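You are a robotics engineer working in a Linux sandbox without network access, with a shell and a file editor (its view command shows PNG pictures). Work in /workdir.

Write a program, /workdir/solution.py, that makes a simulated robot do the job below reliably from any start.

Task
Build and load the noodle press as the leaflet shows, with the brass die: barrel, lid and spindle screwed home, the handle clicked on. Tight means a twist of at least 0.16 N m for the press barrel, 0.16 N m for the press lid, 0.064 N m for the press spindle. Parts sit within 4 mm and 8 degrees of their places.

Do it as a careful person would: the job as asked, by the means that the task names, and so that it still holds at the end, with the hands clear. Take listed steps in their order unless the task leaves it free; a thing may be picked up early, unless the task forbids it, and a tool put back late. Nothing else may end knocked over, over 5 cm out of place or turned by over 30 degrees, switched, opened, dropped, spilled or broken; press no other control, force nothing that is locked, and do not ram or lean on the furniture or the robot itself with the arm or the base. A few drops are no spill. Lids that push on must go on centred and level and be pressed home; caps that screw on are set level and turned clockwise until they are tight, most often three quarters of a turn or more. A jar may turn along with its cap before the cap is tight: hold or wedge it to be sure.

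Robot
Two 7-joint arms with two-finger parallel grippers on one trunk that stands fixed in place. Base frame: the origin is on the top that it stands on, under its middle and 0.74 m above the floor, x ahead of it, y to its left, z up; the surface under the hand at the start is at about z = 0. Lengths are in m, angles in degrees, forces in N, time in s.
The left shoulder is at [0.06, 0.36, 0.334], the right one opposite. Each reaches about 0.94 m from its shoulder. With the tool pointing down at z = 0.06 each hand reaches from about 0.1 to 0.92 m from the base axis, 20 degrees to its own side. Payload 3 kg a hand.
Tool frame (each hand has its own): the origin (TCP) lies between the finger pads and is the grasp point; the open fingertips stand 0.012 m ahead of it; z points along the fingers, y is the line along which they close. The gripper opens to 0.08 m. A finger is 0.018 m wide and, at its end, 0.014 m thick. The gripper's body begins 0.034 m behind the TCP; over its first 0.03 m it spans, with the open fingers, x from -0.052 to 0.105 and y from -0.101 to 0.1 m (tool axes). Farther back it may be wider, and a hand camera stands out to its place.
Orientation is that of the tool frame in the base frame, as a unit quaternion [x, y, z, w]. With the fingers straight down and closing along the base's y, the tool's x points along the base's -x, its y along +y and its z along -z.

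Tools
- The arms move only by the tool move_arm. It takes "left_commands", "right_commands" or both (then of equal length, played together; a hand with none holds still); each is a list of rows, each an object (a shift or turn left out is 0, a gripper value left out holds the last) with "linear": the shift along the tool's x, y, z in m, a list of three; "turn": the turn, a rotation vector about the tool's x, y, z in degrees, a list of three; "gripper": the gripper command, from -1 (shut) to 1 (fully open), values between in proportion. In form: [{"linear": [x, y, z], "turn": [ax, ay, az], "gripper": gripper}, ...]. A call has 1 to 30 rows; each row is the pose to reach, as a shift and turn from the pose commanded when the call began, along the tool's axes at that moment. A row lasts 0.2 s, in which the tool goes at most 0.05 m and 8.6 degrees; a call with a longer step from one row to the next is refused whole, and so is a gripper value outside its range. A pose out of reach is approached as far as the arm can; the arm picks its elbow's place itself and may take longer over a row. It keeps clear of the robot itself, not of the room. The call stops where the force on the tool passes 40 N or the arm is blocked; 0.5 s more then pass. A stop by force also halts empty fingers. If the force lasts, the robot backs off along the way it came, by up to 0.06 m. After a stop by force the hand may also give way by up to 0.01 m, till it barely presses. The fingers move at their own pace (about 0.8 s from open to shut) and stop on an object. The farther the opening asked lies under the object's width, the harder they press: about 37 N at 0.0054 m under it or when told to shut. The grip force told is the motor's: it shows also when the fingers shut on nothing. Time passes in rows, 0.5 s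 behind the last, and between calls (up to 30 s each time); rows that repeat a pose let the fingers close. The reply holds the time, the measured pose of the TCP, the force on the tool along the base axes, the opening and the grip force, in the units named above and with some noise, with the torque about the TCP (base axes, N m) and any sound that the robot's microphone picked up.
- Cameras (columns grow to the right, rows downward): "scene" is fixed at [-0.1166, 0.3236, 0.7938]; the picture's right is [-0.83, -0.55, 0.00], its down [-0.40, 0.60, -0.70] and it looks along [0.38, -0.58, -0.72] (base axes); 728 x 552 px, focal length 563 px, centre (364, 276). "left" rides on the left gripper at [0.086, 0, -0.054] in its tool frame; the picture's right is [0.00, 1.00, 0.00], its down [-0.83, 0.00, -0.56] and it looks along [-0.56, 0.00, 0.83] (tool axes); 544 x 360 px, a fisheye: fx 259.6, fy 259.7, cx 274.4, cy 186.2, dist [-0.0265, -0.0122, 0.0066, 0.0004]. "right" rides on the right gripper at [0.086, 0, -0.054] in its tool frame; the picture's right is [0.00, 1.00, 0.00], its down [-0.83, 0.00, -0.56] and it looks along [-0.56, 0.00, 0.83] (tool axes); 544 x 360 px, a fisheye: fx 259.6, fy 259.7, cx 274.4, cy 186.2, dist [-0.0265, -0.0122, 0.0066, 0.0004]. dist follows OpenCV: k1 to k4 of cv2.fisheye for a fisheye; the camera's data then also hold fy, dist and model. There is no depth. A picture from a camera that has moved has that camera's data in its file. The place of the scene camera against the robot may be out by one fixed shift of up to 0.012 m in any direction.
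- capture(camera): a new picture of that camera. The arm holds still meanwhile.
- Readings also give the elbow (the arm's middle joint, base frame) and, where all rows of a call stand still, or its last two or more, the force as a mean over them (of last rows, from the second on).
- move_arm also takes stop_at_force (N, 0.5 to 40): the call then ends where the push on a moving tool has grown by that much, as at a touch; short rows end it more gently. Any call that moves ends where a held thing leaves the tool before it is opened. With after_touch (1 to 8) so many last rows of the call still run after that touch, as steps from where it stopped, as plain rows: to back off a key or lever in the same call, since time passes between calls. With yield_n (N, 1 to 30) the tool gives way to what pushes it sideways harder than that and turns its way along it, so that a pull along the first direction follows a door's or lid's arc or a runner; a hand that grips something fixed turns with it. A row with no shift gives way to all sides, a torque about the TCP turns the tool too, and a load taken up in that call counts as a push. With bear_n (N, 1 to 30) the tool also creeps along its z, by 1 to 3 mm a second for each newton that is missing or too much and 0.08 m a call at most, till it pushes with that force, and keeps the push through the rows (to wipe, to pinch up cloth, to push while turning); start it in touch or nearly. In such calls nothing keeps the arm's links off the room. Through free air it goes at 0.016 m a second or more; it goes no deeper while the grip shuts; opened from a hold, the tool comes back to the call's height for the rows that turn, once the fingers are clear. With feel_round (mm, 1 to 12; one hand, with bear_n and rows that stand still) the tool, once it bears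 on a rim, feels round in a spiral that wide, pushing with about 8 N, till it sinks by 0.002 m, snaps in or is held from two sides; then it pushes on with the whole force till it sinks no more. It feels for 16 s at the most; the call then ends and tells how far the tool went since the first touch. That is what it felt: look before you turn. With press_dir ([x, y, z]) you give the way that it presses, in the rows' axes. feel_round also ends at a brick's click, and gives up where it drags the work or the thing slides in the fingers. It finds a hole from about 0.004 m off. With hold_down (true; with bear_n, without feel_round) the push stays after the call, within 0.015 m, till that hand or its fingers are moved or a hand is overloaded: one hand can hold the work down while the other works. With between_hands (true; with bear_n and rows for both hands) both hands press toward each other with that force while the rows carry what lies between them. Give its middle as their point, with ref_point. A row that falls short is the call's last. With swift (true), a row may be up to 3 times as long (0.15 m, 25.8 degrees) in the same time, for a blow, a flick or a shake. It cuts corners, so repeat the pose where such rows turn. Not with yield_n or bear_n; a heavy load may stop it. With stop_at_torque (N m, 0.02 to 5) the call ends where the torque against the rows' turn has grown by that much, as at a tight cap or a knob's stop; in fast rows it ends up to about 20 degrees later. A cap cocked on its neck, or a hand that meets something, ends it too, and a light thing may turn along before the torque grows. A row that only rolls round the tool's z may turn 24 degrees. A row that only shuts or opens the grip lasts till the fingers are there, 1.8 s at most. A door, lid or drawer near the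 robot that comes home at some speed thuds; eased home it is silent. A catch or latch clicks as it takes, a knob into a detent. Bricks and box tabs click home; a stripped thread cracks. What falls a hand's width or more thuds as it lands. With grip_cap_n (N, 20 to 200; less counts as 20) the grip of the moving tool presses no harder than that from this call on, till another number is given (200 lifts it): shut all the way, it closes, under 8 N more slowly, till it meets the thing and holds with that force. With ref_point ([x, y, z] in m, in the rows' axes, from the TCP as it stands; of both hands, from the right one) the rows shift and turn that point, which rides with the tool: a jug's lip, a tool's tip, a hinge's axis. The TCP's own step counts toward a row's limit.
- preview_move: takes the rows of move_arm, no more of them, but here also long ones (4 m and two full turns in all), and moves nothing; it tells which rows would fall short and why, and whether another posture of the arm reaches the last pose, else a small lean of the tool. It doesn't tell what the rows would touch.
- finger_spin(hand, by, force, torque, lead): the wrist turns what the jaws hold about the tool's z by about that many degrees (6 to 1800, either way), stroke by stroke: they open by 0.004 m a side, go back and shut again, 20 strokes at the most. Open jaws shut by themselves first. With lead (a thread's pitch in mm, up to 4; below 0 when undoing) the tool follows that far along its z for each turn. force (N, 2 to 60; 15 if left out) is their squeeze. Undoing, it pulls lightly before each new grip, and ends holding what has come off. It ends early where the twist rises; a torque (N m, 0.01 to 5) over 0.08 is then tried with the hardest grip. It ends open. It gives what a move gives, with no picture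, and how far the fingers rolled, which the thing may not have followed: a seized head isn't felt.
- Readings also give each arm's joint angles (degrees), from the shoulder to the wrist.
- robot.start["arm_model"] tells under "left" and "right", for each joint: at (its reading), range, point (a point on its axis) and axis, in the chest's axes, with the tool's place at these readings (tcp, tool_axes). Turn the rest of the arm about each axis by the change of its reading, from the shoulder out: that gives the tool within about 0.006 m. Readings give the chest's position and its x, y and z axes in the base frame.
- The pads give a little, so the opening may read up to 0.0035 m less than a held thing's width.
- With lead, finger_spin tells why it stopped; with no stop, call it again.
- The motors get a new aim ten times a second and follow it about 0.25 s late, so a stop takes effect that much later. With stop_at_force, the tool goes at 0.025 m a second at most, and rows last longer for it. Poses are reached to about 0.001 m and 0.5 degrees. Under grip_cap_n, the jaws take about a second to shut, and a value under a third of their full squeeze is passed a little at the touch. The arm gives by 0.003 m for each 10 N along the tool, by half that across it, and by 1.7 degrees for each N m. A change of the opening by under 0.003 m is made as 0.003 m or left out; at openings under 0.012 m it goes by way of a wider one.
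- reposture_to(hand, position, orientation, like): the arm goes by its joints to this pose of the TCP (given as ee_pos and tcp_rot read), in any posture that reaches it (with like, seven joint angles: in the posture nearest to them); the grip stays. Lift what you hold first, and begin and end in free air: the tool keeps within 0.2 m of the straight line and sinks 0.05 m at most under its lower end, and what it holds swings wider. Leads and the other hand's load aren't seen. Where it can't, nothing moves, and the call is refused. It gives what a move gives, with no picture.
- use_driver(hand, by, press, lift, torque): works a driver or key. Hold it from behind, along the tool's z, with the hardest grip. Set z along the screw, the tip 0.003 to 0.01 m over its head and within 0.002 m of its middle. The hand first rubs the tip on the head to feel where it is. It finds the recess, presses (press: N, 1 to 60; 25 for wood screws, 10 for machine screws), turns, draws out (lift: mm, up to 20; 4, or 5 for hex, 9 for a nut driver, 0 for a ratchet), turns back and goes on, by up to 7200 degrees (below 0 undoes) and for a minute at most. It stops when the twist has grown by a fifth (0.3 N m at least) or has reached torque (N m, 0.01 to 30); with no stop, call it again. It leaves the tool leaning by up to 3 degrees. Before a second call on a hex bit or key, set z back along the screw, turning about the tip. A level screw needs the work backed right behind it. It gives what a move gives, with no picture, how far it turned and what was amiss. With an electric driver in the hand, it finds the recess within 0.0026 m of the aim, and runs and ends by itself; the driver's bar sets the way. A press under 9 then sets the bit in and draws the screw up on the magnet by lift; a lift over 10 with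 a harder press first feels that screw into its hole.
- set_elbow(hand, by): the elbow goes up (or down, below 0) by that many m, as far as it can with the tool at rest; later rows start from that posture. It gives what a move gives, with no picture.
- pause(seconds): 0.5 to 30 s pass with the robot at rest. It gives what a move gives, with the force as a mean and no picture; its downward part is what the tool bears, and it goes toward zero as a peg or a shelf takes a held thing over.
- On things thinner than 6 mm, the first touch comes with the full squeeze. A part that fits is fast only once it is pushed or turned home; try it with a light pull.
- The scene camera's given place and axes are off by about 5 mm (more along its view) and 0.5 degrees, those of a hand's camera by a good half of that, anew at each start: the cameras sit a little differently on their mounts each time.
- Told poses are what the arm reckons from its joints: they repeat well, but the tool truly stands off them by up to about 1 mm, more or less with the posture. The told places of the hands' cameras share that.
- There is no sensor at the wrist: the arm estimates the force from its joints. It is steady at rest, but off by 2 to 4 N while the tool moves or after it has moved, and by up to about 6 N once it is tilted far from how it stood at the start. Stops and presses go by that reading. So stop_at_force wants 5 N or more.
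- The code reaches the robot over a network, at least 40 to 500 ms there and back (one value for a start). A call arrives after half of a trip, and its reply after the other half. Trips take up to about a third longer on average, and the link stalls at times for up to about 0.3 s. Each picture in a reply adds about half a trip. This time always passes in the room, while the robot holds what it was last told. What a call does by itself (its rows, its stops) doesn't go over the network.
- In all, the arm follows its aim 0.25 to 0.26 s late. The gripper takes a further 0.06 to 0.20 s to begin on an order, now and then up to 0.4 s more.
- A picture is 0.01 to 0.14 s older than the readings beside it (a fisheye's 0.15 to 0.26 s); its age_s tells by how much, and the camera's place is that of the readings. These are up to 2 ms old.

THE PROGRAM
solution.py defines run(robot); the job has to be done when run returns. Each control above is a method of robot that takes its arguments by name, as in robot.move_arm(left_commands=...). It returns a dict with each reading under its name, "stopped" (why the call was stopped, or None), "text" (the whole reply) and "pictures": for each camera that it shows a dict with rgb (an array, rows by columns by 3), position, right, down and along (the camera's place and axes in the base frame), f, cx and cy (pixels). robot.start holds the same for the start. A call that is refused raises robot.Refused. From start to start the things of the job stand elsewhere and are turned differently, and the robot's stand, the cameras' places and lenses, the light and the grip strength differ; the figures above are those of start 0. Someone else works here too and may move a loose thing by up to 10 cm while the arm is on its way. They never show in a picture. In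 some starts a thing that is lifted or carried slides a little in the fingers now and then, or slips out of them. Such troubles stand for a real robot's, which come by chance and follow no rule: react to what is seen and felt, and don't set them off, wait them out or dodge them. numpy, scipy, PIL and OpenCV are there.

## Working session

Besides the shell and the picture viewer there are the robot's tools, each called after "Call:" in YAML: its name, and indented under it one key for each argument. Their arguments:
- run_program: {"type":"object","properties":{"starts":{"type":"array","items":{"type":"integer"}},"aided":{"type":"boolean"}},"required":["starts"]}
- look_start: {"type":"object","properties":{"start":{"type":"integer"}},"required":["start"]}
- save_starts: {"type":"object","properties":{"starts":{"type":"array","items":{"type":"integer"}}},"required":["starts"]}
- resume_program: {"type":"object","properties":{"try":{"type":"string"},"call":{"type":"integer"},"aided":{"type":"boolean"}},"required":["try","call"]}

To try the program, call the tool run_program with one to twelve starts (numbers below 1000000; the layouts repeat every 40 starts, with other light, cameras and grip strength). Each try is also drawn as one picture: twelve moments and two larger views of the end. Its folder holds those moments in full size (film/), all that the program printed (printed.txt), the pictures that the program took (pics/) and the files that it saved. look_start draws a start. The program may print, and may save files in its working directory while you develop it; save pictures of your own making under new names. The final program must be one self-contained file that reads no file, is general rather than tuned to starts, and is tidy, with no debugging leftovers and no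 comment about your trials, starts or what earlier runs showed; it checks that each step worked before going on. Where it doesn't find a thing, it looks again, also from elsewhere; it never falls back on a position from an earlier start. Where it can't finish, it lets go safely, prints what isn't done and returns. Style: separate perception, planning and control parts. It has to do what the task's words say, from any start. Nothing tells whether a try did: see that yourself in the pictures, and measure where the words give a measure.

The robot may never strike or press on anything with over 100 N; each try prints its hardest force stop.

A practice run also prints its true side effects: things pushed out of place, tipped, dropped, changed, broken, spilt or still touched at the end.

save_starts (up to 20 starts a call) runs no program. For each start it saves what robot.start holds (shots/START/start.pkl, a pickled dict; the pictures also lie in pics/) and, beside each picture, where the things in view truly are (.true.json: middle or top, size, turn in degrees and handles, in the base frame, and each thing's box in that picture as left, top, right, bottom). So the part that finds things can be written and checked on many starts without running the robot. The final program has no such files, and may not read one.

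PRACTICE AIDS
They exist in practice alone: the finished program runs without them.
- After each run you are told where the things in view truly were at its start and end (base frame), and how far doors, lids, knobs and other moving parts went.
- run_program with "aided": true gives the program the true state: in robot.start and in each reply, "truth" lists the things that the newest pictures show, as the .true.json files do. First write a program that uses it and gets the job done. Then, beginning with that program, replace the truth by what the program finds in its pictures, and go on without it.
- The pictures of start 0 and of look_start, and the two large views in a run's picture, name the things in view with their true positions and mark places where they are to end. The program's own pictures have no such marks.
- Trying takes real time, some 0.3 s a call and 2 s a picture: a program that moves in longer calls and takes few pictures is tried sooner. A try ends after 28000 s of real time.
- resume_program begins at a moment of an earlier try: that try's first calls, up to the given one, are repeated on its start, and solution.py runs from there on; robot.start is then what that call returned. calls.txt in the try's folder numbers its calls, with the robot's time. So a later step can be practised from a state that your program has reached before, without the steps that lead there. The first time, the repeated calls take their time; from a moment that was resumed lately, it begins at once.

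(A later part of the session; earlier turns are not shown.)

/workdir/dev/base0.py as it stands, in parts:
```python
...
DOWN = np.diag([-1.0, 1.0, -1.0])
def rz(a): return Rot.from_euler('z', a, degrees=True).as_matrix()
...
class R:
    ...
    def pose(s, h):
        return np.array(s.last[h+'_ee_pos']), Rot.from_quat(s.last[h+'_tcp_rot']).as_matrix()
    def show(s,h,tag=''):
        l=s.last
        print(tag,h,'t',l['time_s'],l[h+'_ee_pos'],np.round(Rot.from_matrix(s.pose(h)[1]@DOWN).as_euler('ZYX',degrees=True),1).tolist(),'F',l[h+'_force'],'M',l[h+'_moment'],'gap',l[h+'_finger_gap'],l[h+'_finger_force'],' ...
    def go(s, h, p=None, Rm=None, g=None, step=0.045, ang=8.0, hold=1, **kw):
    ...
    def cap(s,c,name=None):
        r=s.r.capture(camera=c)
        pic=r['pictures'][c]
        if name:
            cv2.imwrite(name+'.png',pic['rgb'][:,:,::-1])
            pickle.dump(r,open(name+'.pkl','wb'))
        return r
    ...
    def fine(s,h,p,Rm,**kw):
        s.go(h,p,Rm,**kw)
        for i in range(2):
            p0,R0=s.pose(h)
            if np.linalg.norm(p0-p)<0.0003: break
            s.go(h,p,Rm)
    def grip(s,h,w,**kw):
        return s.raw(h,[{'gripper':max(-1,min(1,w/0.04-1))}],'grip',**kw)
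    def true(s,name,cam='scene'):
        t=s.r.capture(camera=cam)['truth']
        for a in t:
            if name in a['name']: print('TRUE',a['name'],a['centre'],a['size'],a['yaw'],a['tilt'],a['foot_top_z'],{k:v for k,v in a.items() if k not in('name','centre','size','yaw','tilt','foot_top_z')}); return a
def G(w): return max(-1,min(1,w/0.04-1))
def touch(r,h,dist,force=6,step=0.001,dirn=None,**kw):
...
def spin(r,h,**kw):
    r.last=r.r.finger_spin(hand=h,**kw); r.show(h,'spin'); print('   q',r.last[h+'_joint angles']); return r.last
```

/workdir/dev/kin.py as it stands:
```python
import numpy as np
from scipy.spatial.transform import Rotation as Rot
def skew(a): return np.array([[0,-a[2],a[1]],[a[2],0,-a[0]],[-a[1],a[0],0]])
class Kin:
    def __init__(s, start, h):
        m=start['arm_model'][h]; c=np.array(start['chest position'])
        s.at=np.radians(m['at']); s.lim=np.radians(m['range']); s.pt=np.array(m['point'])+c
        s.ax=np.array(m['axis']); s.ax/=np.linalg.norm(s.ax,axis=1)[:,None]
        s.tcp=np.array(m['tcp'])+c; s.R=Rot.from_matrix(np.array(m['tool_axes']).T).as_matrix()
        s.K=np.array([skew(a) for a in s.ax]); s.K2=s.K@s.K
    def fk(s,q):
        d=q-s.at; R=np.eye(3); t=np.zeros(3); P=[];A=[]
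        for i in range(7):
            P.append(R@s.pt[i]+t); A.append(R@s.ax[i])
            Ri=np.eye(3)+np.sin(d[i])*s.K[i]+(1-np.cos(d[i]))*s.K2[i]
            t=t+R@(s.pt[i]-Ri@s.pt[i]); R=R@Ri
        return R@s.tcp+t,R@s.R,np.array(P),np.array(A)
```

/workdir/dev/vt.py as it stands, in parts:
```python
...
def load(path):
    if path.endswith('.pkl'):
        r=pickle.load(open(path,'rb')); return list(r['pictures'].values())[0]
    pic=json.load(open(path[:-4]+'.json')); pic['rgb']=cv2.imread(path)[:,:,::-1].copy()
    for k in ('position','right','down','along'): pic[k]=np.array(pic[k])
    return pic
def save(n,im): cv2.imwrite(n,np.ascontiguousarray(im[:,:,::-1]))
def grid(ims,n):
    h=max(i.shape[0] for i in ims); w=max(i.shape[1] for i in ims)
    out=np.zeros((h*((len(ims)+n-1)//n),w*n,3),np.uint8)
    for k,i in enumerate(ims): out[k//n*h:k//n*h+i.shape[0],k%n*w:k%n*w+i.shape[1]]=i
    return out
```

Call:
resume_program:
  try: "runs/007_start0"
  call: 131
  aided: true

```text
start 0: the program ran to its end; ended at 438 s after 143 calls; force stops 0; side effects: none; picture: runs/009_start0/film.png
truly, at the start (base frame, m): brass vermicelli die middle [0.134, 0.054, 0.007], turned -128.0 degrees; rice dough roll middle [0.38, 0.066, 0.034], turned 111.0 degrees; press piston middle [0.14, -0.108, 0.012], turned 167.0 degrees; press barrel middle [0.367, -0.062, 0.027], turned 86.0 degrees; press lid middle [0.225, -0.331, 0.019], turned 156.0 degrees; press spindle middle [0.353, -0.299, 0.056], turned -58.0 degrees; press handle middle [0.439, -0.402, 0.012], turned 172.0 degrees; leaflet middle [0.583, -0.124, 0.133], turned -91.0 degrees; dough saucer middle [0.38, 0.066, 0.007], turned 111.0 degrees; spindle block middle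 [0.353, -0.299, 0.015], turned 122.0 degrees
truly, at the end (base frame, m): rice dough roll middle [0.308, -0.159, 0.111], turned 110.0 degrees; press piston middle [0.14, -0.108, 0.012], turned 167.0 degrees; press barrel middle [0.31, -0.16, 0.108], turned -173.0 degrees; press lid middle [0.225, -0.331, 0.019], turned 156.0 degrees; press spindle middle [0.353, -0.299, 0.056], turned -58.0 degrees; press handle middle [0.439, -0.402, 0.012], turned 172.0 degrees; spindle block middle [0.353, -0.299, 0.015], turned 122.0 degrees; leaflet middle [0.583, -0.124, 0.133], turned -91.0 degrees; dough saucer middle [0.38, 0.066, 0.007], turned 111.0 degrees; steel ribbon die middle [0.26, 0.08, 0.007], turned -90.0 degrees
one 3mm [(40.0, 37.0, 37.0), (40.0, 37.0, 37.0), (40.0, 37.0, 37.0), (40.0, 37.0, 37.0), (40.0, 37.0, 37.0)]
one 3.5mm [(40.0, 37.0, 37.0), (40.0, 37.0, 37.0), (40.0, 37.0, 37.0), (40.0, 37.0, 37.0), (40.0, 37.0, 37.0)]
one 5mm [(42.1, 37.0, 37.0), (42.1, 37.0, 37.0), (42.1, 37.0, 37.0), (42.1, 37.0, 37.0), (42.1, 37.0, 37.0)]
one 9mm [(45.9, 37.0, 37.0), (45.9, 37.0, 37.0), (45.9, 37.0, 37.0), (45.9, 37.0, 37.0), (45.9, 37.0, 37.0)]
ramp1 [(45.9, 35.9, 35.9), (45.9, 37.0, 37.0), (45.9, 37.0, 37.0), (45.9, 37.0, 37.0), (45.9, 37.0, 37.0)]
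ramp.5 [(42.9, 37.0, 37.0), (42.9, 37.0, 37.0), (42.9, 37.0, 37.0), (42.9, 37.0, 37.0), (42.9, 37.0, 37.0)]
grip left t 414.6 [0.3795, 0.0659, 0.0613] [-89.6, 0.2, -0.1] F [0.2, -0.6, 0.8] M [-0.06, -0.12, 0.18] gap 0.0459 0.0 STOP  {}
grip left t 416.1 [0.3796, 0.0659, 0.0613] [-89.6, 0.2, -0.1] F [0.3, -0.6, 0.8] M [-0.06, -0.12, 0.18] gap 0.04 0.1 STOP  {}
grip left t 417.4 [0.3797, 0.0659, 0.0615] [-89.6, 0.2, -0.1] F [0.5, -0.6, 0.9] M [-0.06, -0.14, 0.17] gap 0.0354 1.5 STOP stopped in row 1 (left hand): the held thing left the tool; the commanded pose is now the measured one {}
 left t 418.5 [0.3797, 0.0659, 0.0615] [-89.6, 0.2, -0.1] F [0.5, -0.6, 0.9] M [-0.05, -0.14, 0.18] gap 0.0356 2.1 STOP  {}
TRUE rice dough roll [0.38, 0.067, 0.062] [0.041, 0.041, 0.06] 111.0 0 [0.032, 0.092] {}
 left t 420.1 [0.3799, 0.0665, 0.0892] [-90.2, 0.2, -0.2] F [0.3, -1.0, -0.9] M [-0.14, -0.12, -0.18] gap 0.0354 1.4 STOP  {}
TRUE rice dough roll [0.379, 0.066, 0.213] [0.041, 0.041, 0.06] 111.0 0 [0.183, 0.243] {}
 left t 422.3 [0.3796, 0.0662, 0.2403] [-90.0, 0.0, -0.2] F [0.8, -0.4, -2.6] M [-0.17, -0.05, -0.03] gap 0.0356 2.1 STOP  {}
TRUE rice dough roll [0.309, -0.16, 0.195] [0.041, 0.041, 0.06] 111.0 0 [0.165, 0.225] {}
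 left t 428.3 [0.3093, -0.1607, 0.2225] [-89.8, -0.1, 0.2] F [0.3, -0.4, -0.2] M [0.03, -0.24, 0.19] gap 0.0356 2.6 STOP  {}
TRUE rice dough roll [0.309, -0.159, 0.14] [0.041, 0.041, 0.06] 111.0 1 [0.11, 0.171] {}
grip left t 436.0 [0.3093, -0.1592, 0.1678] [-90.3, 0.1, -0.6] F [0.3, -1.9, -0.5] M [0.18, 0.01, 0.18] gap 0.0545 0.0 STOP  {}
TRUE rice dough roll [0.308, -0.159, 0.111] [0.041, 0.041, 0.06] 110.0 0 [0.081, 0.141] {}
```

```bash
cd /workdir; d=$(ls -d runs/* | tail -1); cut -c1-200 $d/printed.txt | head -8; tail -3 $d/calls.txt; python3 -c "
import sys; sys.path.insert(0,'dev')
from vt import *
d='$d/'
save('v/a.png',grid([cv2.resize(load(d+f'b{i}.pkl')['rgb'][::-1,::-1][:260,170:370],None,fx=2,fy=2) for i in range(4)],4))
"
```

```text
one 3mm [(40.0, 37.0, 37.0), (40.0, 37.0, 37.0), (40.0, 37.0, 37.0), (40.0, 37.0, 37.0), (40.0, 37.0, 37.0)]
one 3.5mm [(40.0, 37.0, 37.0), (40.0, 37.0, 37.0), (40.0, 37.0, 37.0), (40.0, 37.0, 37.0), (40.0, 37.0, 37.0)]
one 5mm [(42.1, 37.0, 37.0), (42.1, 37.0, 37.0), (42.1, 37.0, 37.0), (42.1, 37.0, 37.0), (42.1, 37.0, 37.0)]
one 9mm [(45.9, 37.0, 37.0), (45.9, 37.0, 37.0), (45.9, 37.0, 37.0), (45.9, 37.0, 37.0), (45.9, 37.0, 37.0)]
ramp1 [(45.9, 35.9, 35.9), (45.9, 37.0, 37.0), (45.9, 37.0, 37.0), (45.9, 37.0, 37.0), (45.9, 37.0, 37.0)]
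ramp.5 [(42.9, 37.0, 37.0), (42.9, 37.0, 37.0), (42.9, 37.0, 37.0), (42.9, 37.0, 37.0), (42.9, 37.0, 37.0)]
grip left t 414.6 [0.3795, 0.0659, 0.0613] [-89.6, 0.2, -0.1] F [0.2, -0.6, 0.8] M [-0.06, -0.12, 0.18] gap 0.0459 0.0 STOP  {}
grip left t 416.1 [0.3796, 0.0659, 0.0613] [-89.6, 0.2, -0.1] F [0.3, -0.6, 0.8] M [-0.06, -0.12, 0.18] gap 0.04 0.1 STOP  {}
272 436.3 s capture
273 437.8 s move_arm
274 438.1 s capture
```

View /workdir/v/a.png

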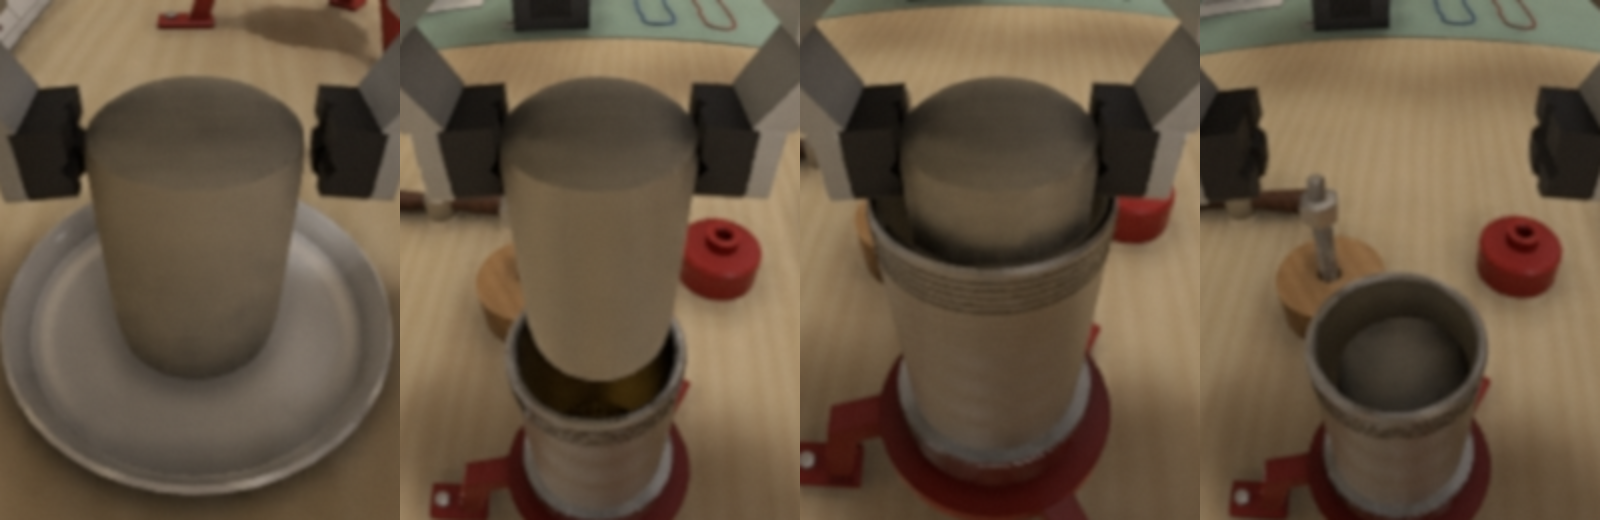

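```bash
cd /workdir; cat dev/base0.py > solution.py; cat >> solution.py <<'EOF'
def run(robot):
    r=R(robot); h='left'
    r.last=robot.pause(seconds=0.5)
    B=np.array([0.14,-0.108,0.0]); Rm=rz(-180)@DOWN
    r.go(h,B+[0,0,0.2],Rm,g=1)
    r.go(h,B+[0,0,0.08],Rm,g=G(0.065))
    r.go(h,B+[0,0,0.0265],Rm); r.grip(h,0)
    r.go(h,B+[0,0,0.2],Rm)
    Rm=rz(-90)@DOWN
    r.go(h,S+[0,0,0.2],Rm)
    r.go(h,S+[0,0,0.186],Rm)
    touch(r,h,0.03); r.true('piston',h)
    r.grip(h,0.06); r.true('piston',h)
    r.go(h,S+[0,0,0.22],Rm); r.cap(h,'b0')
    r.go(h,[0.35,0.3,0.3],rz(-30)@DOWN)
    r.go(h,[0.4,0.5,0.35],DOWN)
    h='right'
    B=np.array([0.225,-0.331,0.0]); Rm=rz(180)@DOWN
    for yaw in [0,90,-90,180]:
        try:
            q=Rot.from_matrix(rz(yaw)@DOWN).as_quat().tolist()
            r.last=robot.reposture_to(hand=h,position=(B+[0,0,0.2]).tolist(),orientation=q); print(yaw,r.last['right_joint angles']); break
        except robot.Refused as e: print(yaw,e)
    Rm=r.pose(h)[1]
    print(robot.preview_move(right_commands=[{'linear':[0,0,0.1]},{'linear':[0,0,0.18]}])['text'])
    r.last=robot.reposture_to(hand=h,position=[0.33,-0.65,0.35],orientation=[0,1,0,0],like=[-45,-20,0,140,0,65,-45]); print(r.last['right_joint angles'])
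    h='left'; Rm=rz(-90)@DOWN
    r.last=robot.reposture_to(hand=h,position=[0.35,0.0,0.3],orientation=Rot.from_matrix(Rm).as_quat().tolist(),like=[50,0,0,120,0,60,-40]); print(r.last['left_joint angles'])
    r.go(h,B+[0,0,0.3],Rm,g=1); r.show(h)
    r.go(h,B+[0,0,0.08],Rm,g=1); r.show(h); r.cap(h,'b1')
    r.go(h,B+[0,0,0.022],Rm); r.show(h); r.grip(h,0); r.cap(h,'b2')
    r.go(h,B+[0,0,0.22],Rm); r.true('lid',h)
    Rm=rz(0)@DOWN
    r.go(h,S+[0,0,0.22],Rm); r.cap(h,'b3')
    r.fine(h,S+[0,0,0.195],Rm); r.true('lid',h)
    touch(r,h,0.04); r.true('lid',h); r.cap(h,'b4')
    x=spin(r,h,by=180,force=20,torque=0.25,lead=3); r.true('lid',h)
    x=spin(r,h,by=1000,force=20,torque=0.25,lead=3); r.true('lid',h)
    r.go(h,S+[0,0,0.23],g=1); r.cap(h,'b5')
EOF
```

```text
(no output)
```

Call:
resume_program:
  try: "runs/009_start0"
  call: 273
  aided: true

```text
start 0: the program ran to its end; ended at 498 s after 46 calls; force stops 0; side effects: none; picture: runs/010_start0/film.png
truly, at the start (base frame, m): brass vermicelli die middle [0.134, 0.054, 0.007], turned -128.0 degrees; rice dough roll middle [0.38, 0.066, 0.034], turned 111.0 degrees; press piston middle [0.14, -0.108, 0.012], turned 167.0 degrees; press barrel middle [0.367, -0.062, 0.027], turned 86.0 degrees; press lid middle [0.225, -0.331, 0.019], turned 156.0 degrees; press spindle middle [0.353, -0.299, 0.056], turned -58.0 degrees; press handle middle [0.439, -0.402, 0.012], turned 172.0 degrees; leaflet middle [0.583, -0.124, 0.133], turned -91.0 degrees; dough saucer middle [0.38, 0.066, 0.007], turned 111.0 degrees; spindle block middle [0.353, -0.299, 0.015], turned 122.0 degrees
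truly, at the end (base frame, m): press piston middle [0.311, -0.161, 0.159], turned -102.0 degrees; press barrel middle [0.31, -0.16, 0.108], turned -173.0 degrees; press lid middle [0.225, -0.331, 0.019], turned 156.0 degrees; press spindle middle [0.353, -0.299, 0.056], turned -58.0 degrees; press handle middle [0.439, -0.402, 0.012], turned 172.0 degrees; spindle block middle [0.353, -0.299, 0.015], turned 122.0 degrees; leaflet middle [0.583, -0.124, 0.133], turned -91.0 degrees; dough saucer middle [0.38, 0.066, 0.007], turned 111.0 degrees; steel ribbon die middle [0.26, 0.08, 0.007], turned -90.0 degrees
5 0.0 STOP  {}
TRUE press piston [0.311, -0.161, 0.159] [0.044, 0.044, 0.024] -102.0 15 [0.139, 0.178] {}
0 it found no way there; nothing moved
90 it found no way there; nothing moved
-90 it found no way there; nothing moved
180 it found no way there; nothing moved
every row is in reach
[-49.3, -27.5, 2.0, 143.7, 1.2, 63.8, -48.0]
[51.1, -12.5, 0.1, 137.6, 0.0, 54.8, -38.9]
 left t 473.2 [0.2641, -0.229, 0.2997] [-90.0, -0.2, 0.0] F [0.6, -0.9, -0.4] M [-0.04, 0.09, 0.06] gap 0.0799 0.0 STOP  {'left hand out of reach, approached as far as the arm can': 'row 6 (row 6: the arm would meet the other arm; short by 0.021 m and 0.0 degrees)'}
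 left t 474.1 [0.2648, -0.2299, 0.2985] [-90.0, -0.2, 0.0] F [-0.7, -1.0, -0.2] M [-0.09, -0.31, 0.02] gap 0.0799 0.0 STOP  {'left hand out of reach, approached as far as the arm can': 'row 1 (row 1: the arm would meet the other arm; short by 0.04 m and 0.0 degrees)'}
 left t 475.6 [0.2647, -0.2299, 0.2985] [-90.0, -0.2, 0.0] F [-0.6, -1.0, -0.1] M [-0.08, -0.3, 0.02] gap 0.0799 0.1 STOP  {'left hand out of reach, approached as far as the arm can': 'row 1 (row 1: the arm would meet the other arm; short by 0.042 m and 0.0 degrees)'}
grip left t 477.3 [0.2647, -0.2299, 0.2984] [-90.0, -0.2, 0.0] F [-0.7, -0.9, -0.1] M [-0.09, -0.31, 0.02] gap 0.0 25.6 STOP  {}
TRUE press lid [0.225, -0.331, 0.019] [0.058, 0.058, 0.037] 156.0 0 [0.0, 0.037] {}
TRUE press lid [0.225, -0.331, 0.019] [0.058, 0.058, 0.037] 156.0 0 [0.0, 0.037] {}
touch left t 490.1 [0.3096, -0.16, 0.1869] [-0.0, 0.2, -0.1] F [1.0, -0.7, 1.5] M [-0.05, -0.02, 0.21] gap 0.0 25.1 STOP stopped in row 13 (left hand): the force on the tool changed by as much as was asked; the commanded pose now lies on the row's line, as far along as the tool got {}
TRUE press lid [0.225, -0.331, 0.019] [0.058, 0.058, 0.037] 156.0 0 [0.0, 0.037] {}
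spin left t 493.3 [0.3096, -0.16, 0.187] [-0.0, 0.2, -0.1] F [1.0, -0.7, 1.4] M [-0.03, -0.02, 0.21] gap 0.0 24.8 STOP the jaws are shut, and hold nothing {'fingers rolled': 0.0, 'strokes': 0}
   q [64.4, 15.6, -0.1, 120.9, 0.3, 43.4, 64.0]
TRUE press lid [0.225, -0.331, 0.019] [0.058, 0.058, 0.037] 156.0 0 [0.0, 0.037] {}
spin left t 495.9 [0.3096, -0.16, 0.187] [-0.0, 0.2, -0.1] F [1.1, -0.5, 1.4] M [-0.04, -0.01, 0.21] gap 0.0 25.3 STOP the jaws are shut, and hold nothing {'fingers rolled': 0.0, 'strokes': 0}
   q [64.4, 15.6, -0.1, 120.9, 0.3, 43.4, 64.0]
TRUE press lid [0.225, -0.331, 0.019] [0.058, 0.058, 0.037] 156.0 0 [0.0, 0.037] {}
```

```bash
cd /workdir; d=$(ls -d runs/* | tail -1); cut -c1-200 $d/printed.txt | head -16; tail -7 $d/calls.txt; python3 -c "
import sys; sys.path.insert(0,'dev')
from vt import *
d='$d/'
save('v/a.png',grid([load(d+f'b{i}.pkl')['rgb'][::-1,::-1][:260,120:420] for i in range(6)],3))
"
```

```text
grip left t 447.2 [0.1401, -0.1084, 0.0271] [179.9, 0.2, -0.2] F [-2.0, -2.7, -1.1] M [0.2, -0.27, -0.02] gap 0.0424 37.1 STOP  {}
touch left t 456.6 [0.3098, -0.1595, 0.1796] [-89.8, 0.1, 0.1] F [0.7, -2.4, 0.9] M [0.28, -0.29, -0.02] gap 0.0424 36.7 STOP stopped in row 11 (left hand): the force on the tool changed by as much as
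TRUE press piston [0.309, -0.159, 0.165] [0.044, 0.044, 0.024] -103.0 0 [0.152, 0.177] {}
grip left t 458.1 [0.3089, -0.1601, 0.1784] [-89.8, 0.2, 0.0] F [0.3, -2.2, 0.0] M [0.22, -0.16, -0.02] gap 0.0605 0.0 STOP  {}
TRUE press piston [0.311, -0.161, 0.159] [0.044, 0.044, 0.024] -102.0 15 [0.139, 0.178] {}
0 it found no way there; nothing moved
90 it found no way there; nothing moved
-90 it found no way there; nothing moved
180 it found no way there; nothing moved
every row is in reach
[-49.3, -27.5, 2.0, 143.7, 1.2, 63.8, -48.0]
[51.1, -12.5, 0.1, 137.6, 0.0, 54.8, -38.9]
 left t 473.2 [0.2641, -0.229, 0.2997] [-90.0, -0.2, 0.0] F [0.6, -0.9, -0.4] M [-0.04, 0.09, 0.06] gap 0.0799 0.0 STOP  {'left hand out of reach, approached as far as the arm can': 'row 6 (row 6: the
 left t 474.1 [0.2648, -0.2299, 0.2985] [-90.0, -0.2, 0.0] F [-0.7, -1.0, -0.2] M [-0.09, -0.31, 0.02] gap 0.0799 0.0 STOP  {'left hand out of reach, approached as far as the arm can': 'row 1 (row 1: 
 left t 475.6 [0.2647, -0.2299, 0.2985] [-90.0, -0.2, 0.0] F [-0.6, -1.0, -0.1] M [-0.08, -0.3, 0.02] gap 0.0799 0.1 STOP  {'left hand out of reach, approached as far as the arm can': 'row 1 (row 1: t
grip left t 477.3 [0.2647, -0.2299, 0.2984] [-90.0, -0.2, 0.0] F [-0.7, -0.9, -0.1] M [-0.09, -0.31, 0.02] gap 0.0 25.6 STOP  {}
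309 490.8 s capture
310 493.3 s finger_spin
311 493.5 s capture
312 495.9 s finger_spin
313 496.2 s capture
314 497.5 s move_arm
315 497.7 s capture
```

View /workdir/v/a.png

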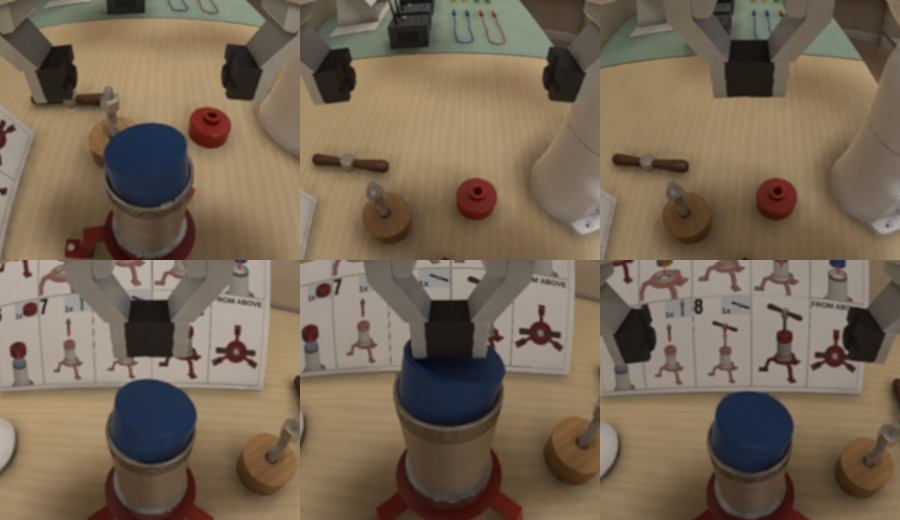

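```bash
cd /workdir; cat dev/base0.py dev/kin.py > solution.py; cat >> solution.py <<'EOF'
import re
def run(robot):
    r=R(robot); h='left'
    K={a:Kin(robot.start,a) for a in ('left','right')}
    def post(a,q):
        p,Rm,_,_=K[a].fk(np.radians(q))
        r.last=robot.reposture_to(hand=a,position=p.tolist(),orientation=Rot.from_matrix(Rm).as_quat().tolist(),like=list(q)); print(a,q,'->',r.last[a+'_joint angles'],r.last[a+'_ee_pos'])
    def prev(a,poses):
        p0,R0=r.pose(a); rows=[{'linear':(R0.T@(np.array(p)-p0)).tolist(),'turn':Rot.from_matrix(R0.T@Rm).as_rotvec(degrees=True).tolist()} for p,Rm in poses]
        return robot.preview_move(**{a+'_commands':rows})['text']
    post('left',[50,-10,0,110,0,80,-45])
    for park in [[-49,-27,0,143,0,64,-45],[-90,-27,0,143,0,64,-45],[-45,-30,-45,120,-25,70,-45],[0,-30,-90,110,-30,70,-45]]:
        try: post('right',park)
        except robot.Refused as e: print(park,e); continue
        for z in (0.03,0.15):
          for d in (0,45):
            u=np.array([np.cos(np.radians(d)),np.sin(np.radians(d)),0]); sh=np.array([0.06,-0.36,z]); out=[]
            for yaw in (0,-45,-90,-135,-180):
                Rm=rz(yaw+d)@DOWN
                t=prev('left',[([0.4,-0.1,0.2],rz(-90)@DOWN),(sh+u*0.36,Rm),(sh,Rm)])
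                m=re.search(r'row (\d): (.*?); short by ([\d.]+)',t); out.append((m.group(1),m.group(2)[-9:],m.group(3)) if m else t)
            print(z,d,out)
    for z in (0.03,0.15,0.3):
      for d in (0,-45):
        out=[]; u=np.array([np.cos(np.radians(d)),np.sin(np.radians(d)),0]); sh=np.array([0.0,0,z])
        for yaw in (0,-90,-180):
            Rm=rz(yaw+d)@DOWN
            t=prev('left',[([0.4,-0.1,0.2],rz(-90)@DOWN),(sh+u*0.3,Rm),(sh,Rm)])
            m=re.search(r'row (\d): (.*?); short by ([\d.]+)',t); out.append((m.group(1),m.group(2)[-9:],m.group(3)) if m else t)
        print('pole',z,d,out)
    r.cap('scene','sc')
EOF
```

```text
(no output)
```

Call:
run_program:
  starts: [10]
  aided: true

```text
start 10: the program ran to its end; ended at 33 s after 104 calls; force stops 0; side effects: none; picture: runs/011_start10/film.png
truly, at the start (base frame, m): brass vermicelli die middle [0.473, 0.425, 0.007], turned -100.0 degrees; rice dough roll middle [0.355, 0.369, 0.034], turned 88.0 degrees; press piston middle [0.307, -0.204, 0.012], turned -96.0 degrees; press barrel middle [0.184, 0.151, 0.027], turned -120.0 degrees; press lid middle [0.483, 0.071, 0.019], turned 75.0 degrees; press spindle middle [0.425, -0.042, 0.056], turned -115.0 degrees; press handle middle [0.197, -0.206, 0.012], turned -120.0 degrees; dough saucer middle [0.355, 0.369, 0.007], turned 88.0 degrees; leaflet middle [0.652, 0.169, 0.133], turned -84.0 degrees; steel ribbon die middle [0.26, 0.38, 0.007], turned -90.0 degrees; spindle block middle [0.425, -0.042, 0.015], turned 65.0 degrees; gas knob middle [0.475, 0.63, 0.014], turned -135.0 degrees; inner cap middle [0.39, 0.635, 0.007], turned -90.0 degrees
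truly, at the end (base frame, m): brass vermicelli die middle [0.473, 0.425, 0.007], turned -100.0 degrees; rice dough roll middle [0.355, 0.369, 0.034], turned 88.0 degrees; press piston middle [0.307, -0.204, 0.012], turned -96.0 degrees; press barrel middle [0.184, 0.151, 0.027], turned -120.0 degrees; press lid middle [0.483, 0.071, 0.019], turned 75.0 degrees; press spindle middle [0.425, -0.042, 0.056], turned -115.0 degrees; press handle middle [0.197, -0.206, 0.012], turned -120.0 degrees
[('3', "ot's body", '0.215'), ('3', "ot's body", '0.169'), ('3', "ot's body", '0.21'), ('3', "ot's body", '0.169'), ('3', "ot's body", '0.158')]
0.15 0 [('3', 'other arm', '0.281'), ('3', 'other arm', '0.281'), ('3', 'other arm', '0.27'), ('3', 'other arm', '0.27'), ('3', 'other arm', '0.27')]
0.15 45 [('3', 'other arm', '0.17'), ('3', 'other arm', '0.17'), ('3', 'other arm', '0.17'), ('3', 'other arm', '0.17'), ('3', 'other arm', '0.17')]
right [-45, -30, -45, 120, -25, 70, -45] -> [-44.9, -29.9, -45.0, 119.8, -24.9, 70.1, -45.0] [-0.0353, -0.8491, 0.4831]
0.03 0 [('2', 'stretched', '0.004'), ('2', 'stretched', '0.004'), ('2', 'stretched', '0.004'), ('2', 'stretched', '0.004'), ('2', 'stretched', '0.004')]
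0.03 45 [('3', "ot's body", '0.215'), ('3', 'other arm', '0.174'), ('3', "ot's body", '0.21'), ('3', 'other arm', '0.173'), ('3', 'other arm', '0.173')]
0.15 0 [('3', 'other arm', '0.27'), ('3', 'other arm', '0.27'), ('3', 'other arm', '0.259'), ('3', 'other arm', '0.259'), ('3', 'other arm', '0.259')]
0.15 45 [('3', 'other arm', '0.197'), ('3', 'other arm', '0.197'), ('3', 'other arm', '0.197'), ('3', 'other arm', '0.197'), ('3', 'other arm', '0.197')]
right [0, -30, -90, 110, -30, 70, -45] -> [0.0, -29.9, -90.1, 110.0, -29.6, 69.8, -45.2] [-0.049, -0.9273, 0.358]
0.03 0 [('2', 'stretched', '0.004'), ('2', 'stretched', '0.004'), ('2', 'stretched', '0.004'), ('2', 'stretched', '0.004'), ('2', 'stretched', '0.004')]
0.03 45 [('3', "ot's body", '0.215'), ('3', "ot's body", '0.169'), ('3', "ot's body", '0.21'), ('3', "ot's body", '0.169'), ('3', "ot's body", '0.157')]
0.15 0 [('3', 'other arm', '0.203'), ('3', 'other arm', '0.203'), ('3', 'other arm', '0.191'), ('3', 'other arm', '0.191'), ('3', 'other arm', '0.191')]
0.15 45 [('3', 'other arm', '0.193'), ('3', 'other arm', '0.156'), ('3', 'other arm', '0.18'), ('3', 'other arm', '0.158'), ('3', 'other arm', '0.158')]
pole 0.03 0 [('3', "ot's body", '0.138'), ('3', "ot's body", '0.135'), ('3', "ot's body", '0.086')]
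pole 0.03 -45 [('3', "ot's body", '0.146'), ('3', "ot's body", '0.138'), ('3', "ot's body", '0.087')]
pole 0.15 0 [('3', "ot's body", '0.103'), ('3', "ot's body", '0.099'), ('3', "ot's body", '0.051')]
pole 0.15 -45 [('3', "ot's body", '0.139'), ('3', "ot's body", '0.106'), ('3', "ot's body", '0.058')]
pole 0.3 0 [('3', "ot's body", '0.07'), ('3', "ot's body", '0.067'), ('3', "ot's body", '0.017')]
pole 0.3 -45 [('3', 'other arm', '0.293'), 'every row is in reach', ('3', 'other arm', '0.293')]
```

```bash
cd /workdir; d=$(ls -d runs/* | tail -1); cut -c1-200 $d/printed.txt | head -12; cp $d/film.png v/a.png
```

```text
left [50, -10, 0, 110, 0, 80, -45] -> [49.0, -9.8, 0.9, 109.8, 0.1, 80.1, -44.9] [0.3861, -0.0289, 0.4665]
right [-49, -27, 0, 143, 0, 64, -45] -> [-50.5, -27.1, 1.4, 143.1, 0.7, 63.9, -45.8] [0.3216, -0.6616, 0.3514]
0.03 0 [('2', 'stretched', '0.004'), ('2', 'stretched', '0.004'), ('2', 'stretched', '0.004'), ('2', 'stretched', '0.004'), ('2', 'stretched', '0.004')]
0.03 45 [('3', "ot's body", '0.215'), ('3', 'other arm', '0.174'), ('3', "ot's body", '0.21'), ('3', 'other arm', '0.173'), ('3', 'other arm', '0.173')]
0.15 0 [('3', 'other arm', '0.281'), ('3', 'other arm', '0.27'), ('3', 'other arm', '0.27'), ('3', 'other arm', '0.259'), ('3', 'other arm', '0.259')]
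0.15 45 [('3', 'other arm', '0.198'), ('3', 'other arm', '0.198'), ('3', 'other arm', '0.198'), ('3', 'other arm', '0.198'), ('3', 'other arm', '0.198')]
right [-90, -27, 0, 143, 0, 64, -45] -> [-89.4, -27.1, -0.7, 143.0, -0.2, 63.9, -44.8] [0.0598, -0.7594, 0.3521]
0.03 0 [('2', 'stretched', '0.004'), ('2', 'stretched', '0.004'), ('2', 'stretched', '0.004'), ('2', 'stretched', '0.004'), ('2', 'stretched', '0.004')]
0.03 45 [('3', "ot's body", '0.215'), ('3', "ot's body", '0.169'), ('3', "ot's body", '0.21'), ('3', "ot's body", '0.169'), ('3', "ot's body", '0.158')]
0.15 0 [('3', 'other arm', '0.281'), ('3', 'other arm', '0.281'), ('3', 'other arm', '0.27'), ('3', 'other arm', '0.27'), ('3', 'other arm', '0.27')]
0.15 45 [('3', 'other arm', '0.17'), ('3', 'other arm', '0.17'), ('3', 'other arm', '0.17'), ('3', 'other arm', '0.17'), ('3', 'other arm', '0.17')]
right [-45, -30, -45, 120, -25, 70, -45] -> [-44.9, -29.9, -45.0, 119.8, -24.9, 70.1, -45.0] [-0.0353, -0.8491, 0.4831]
```

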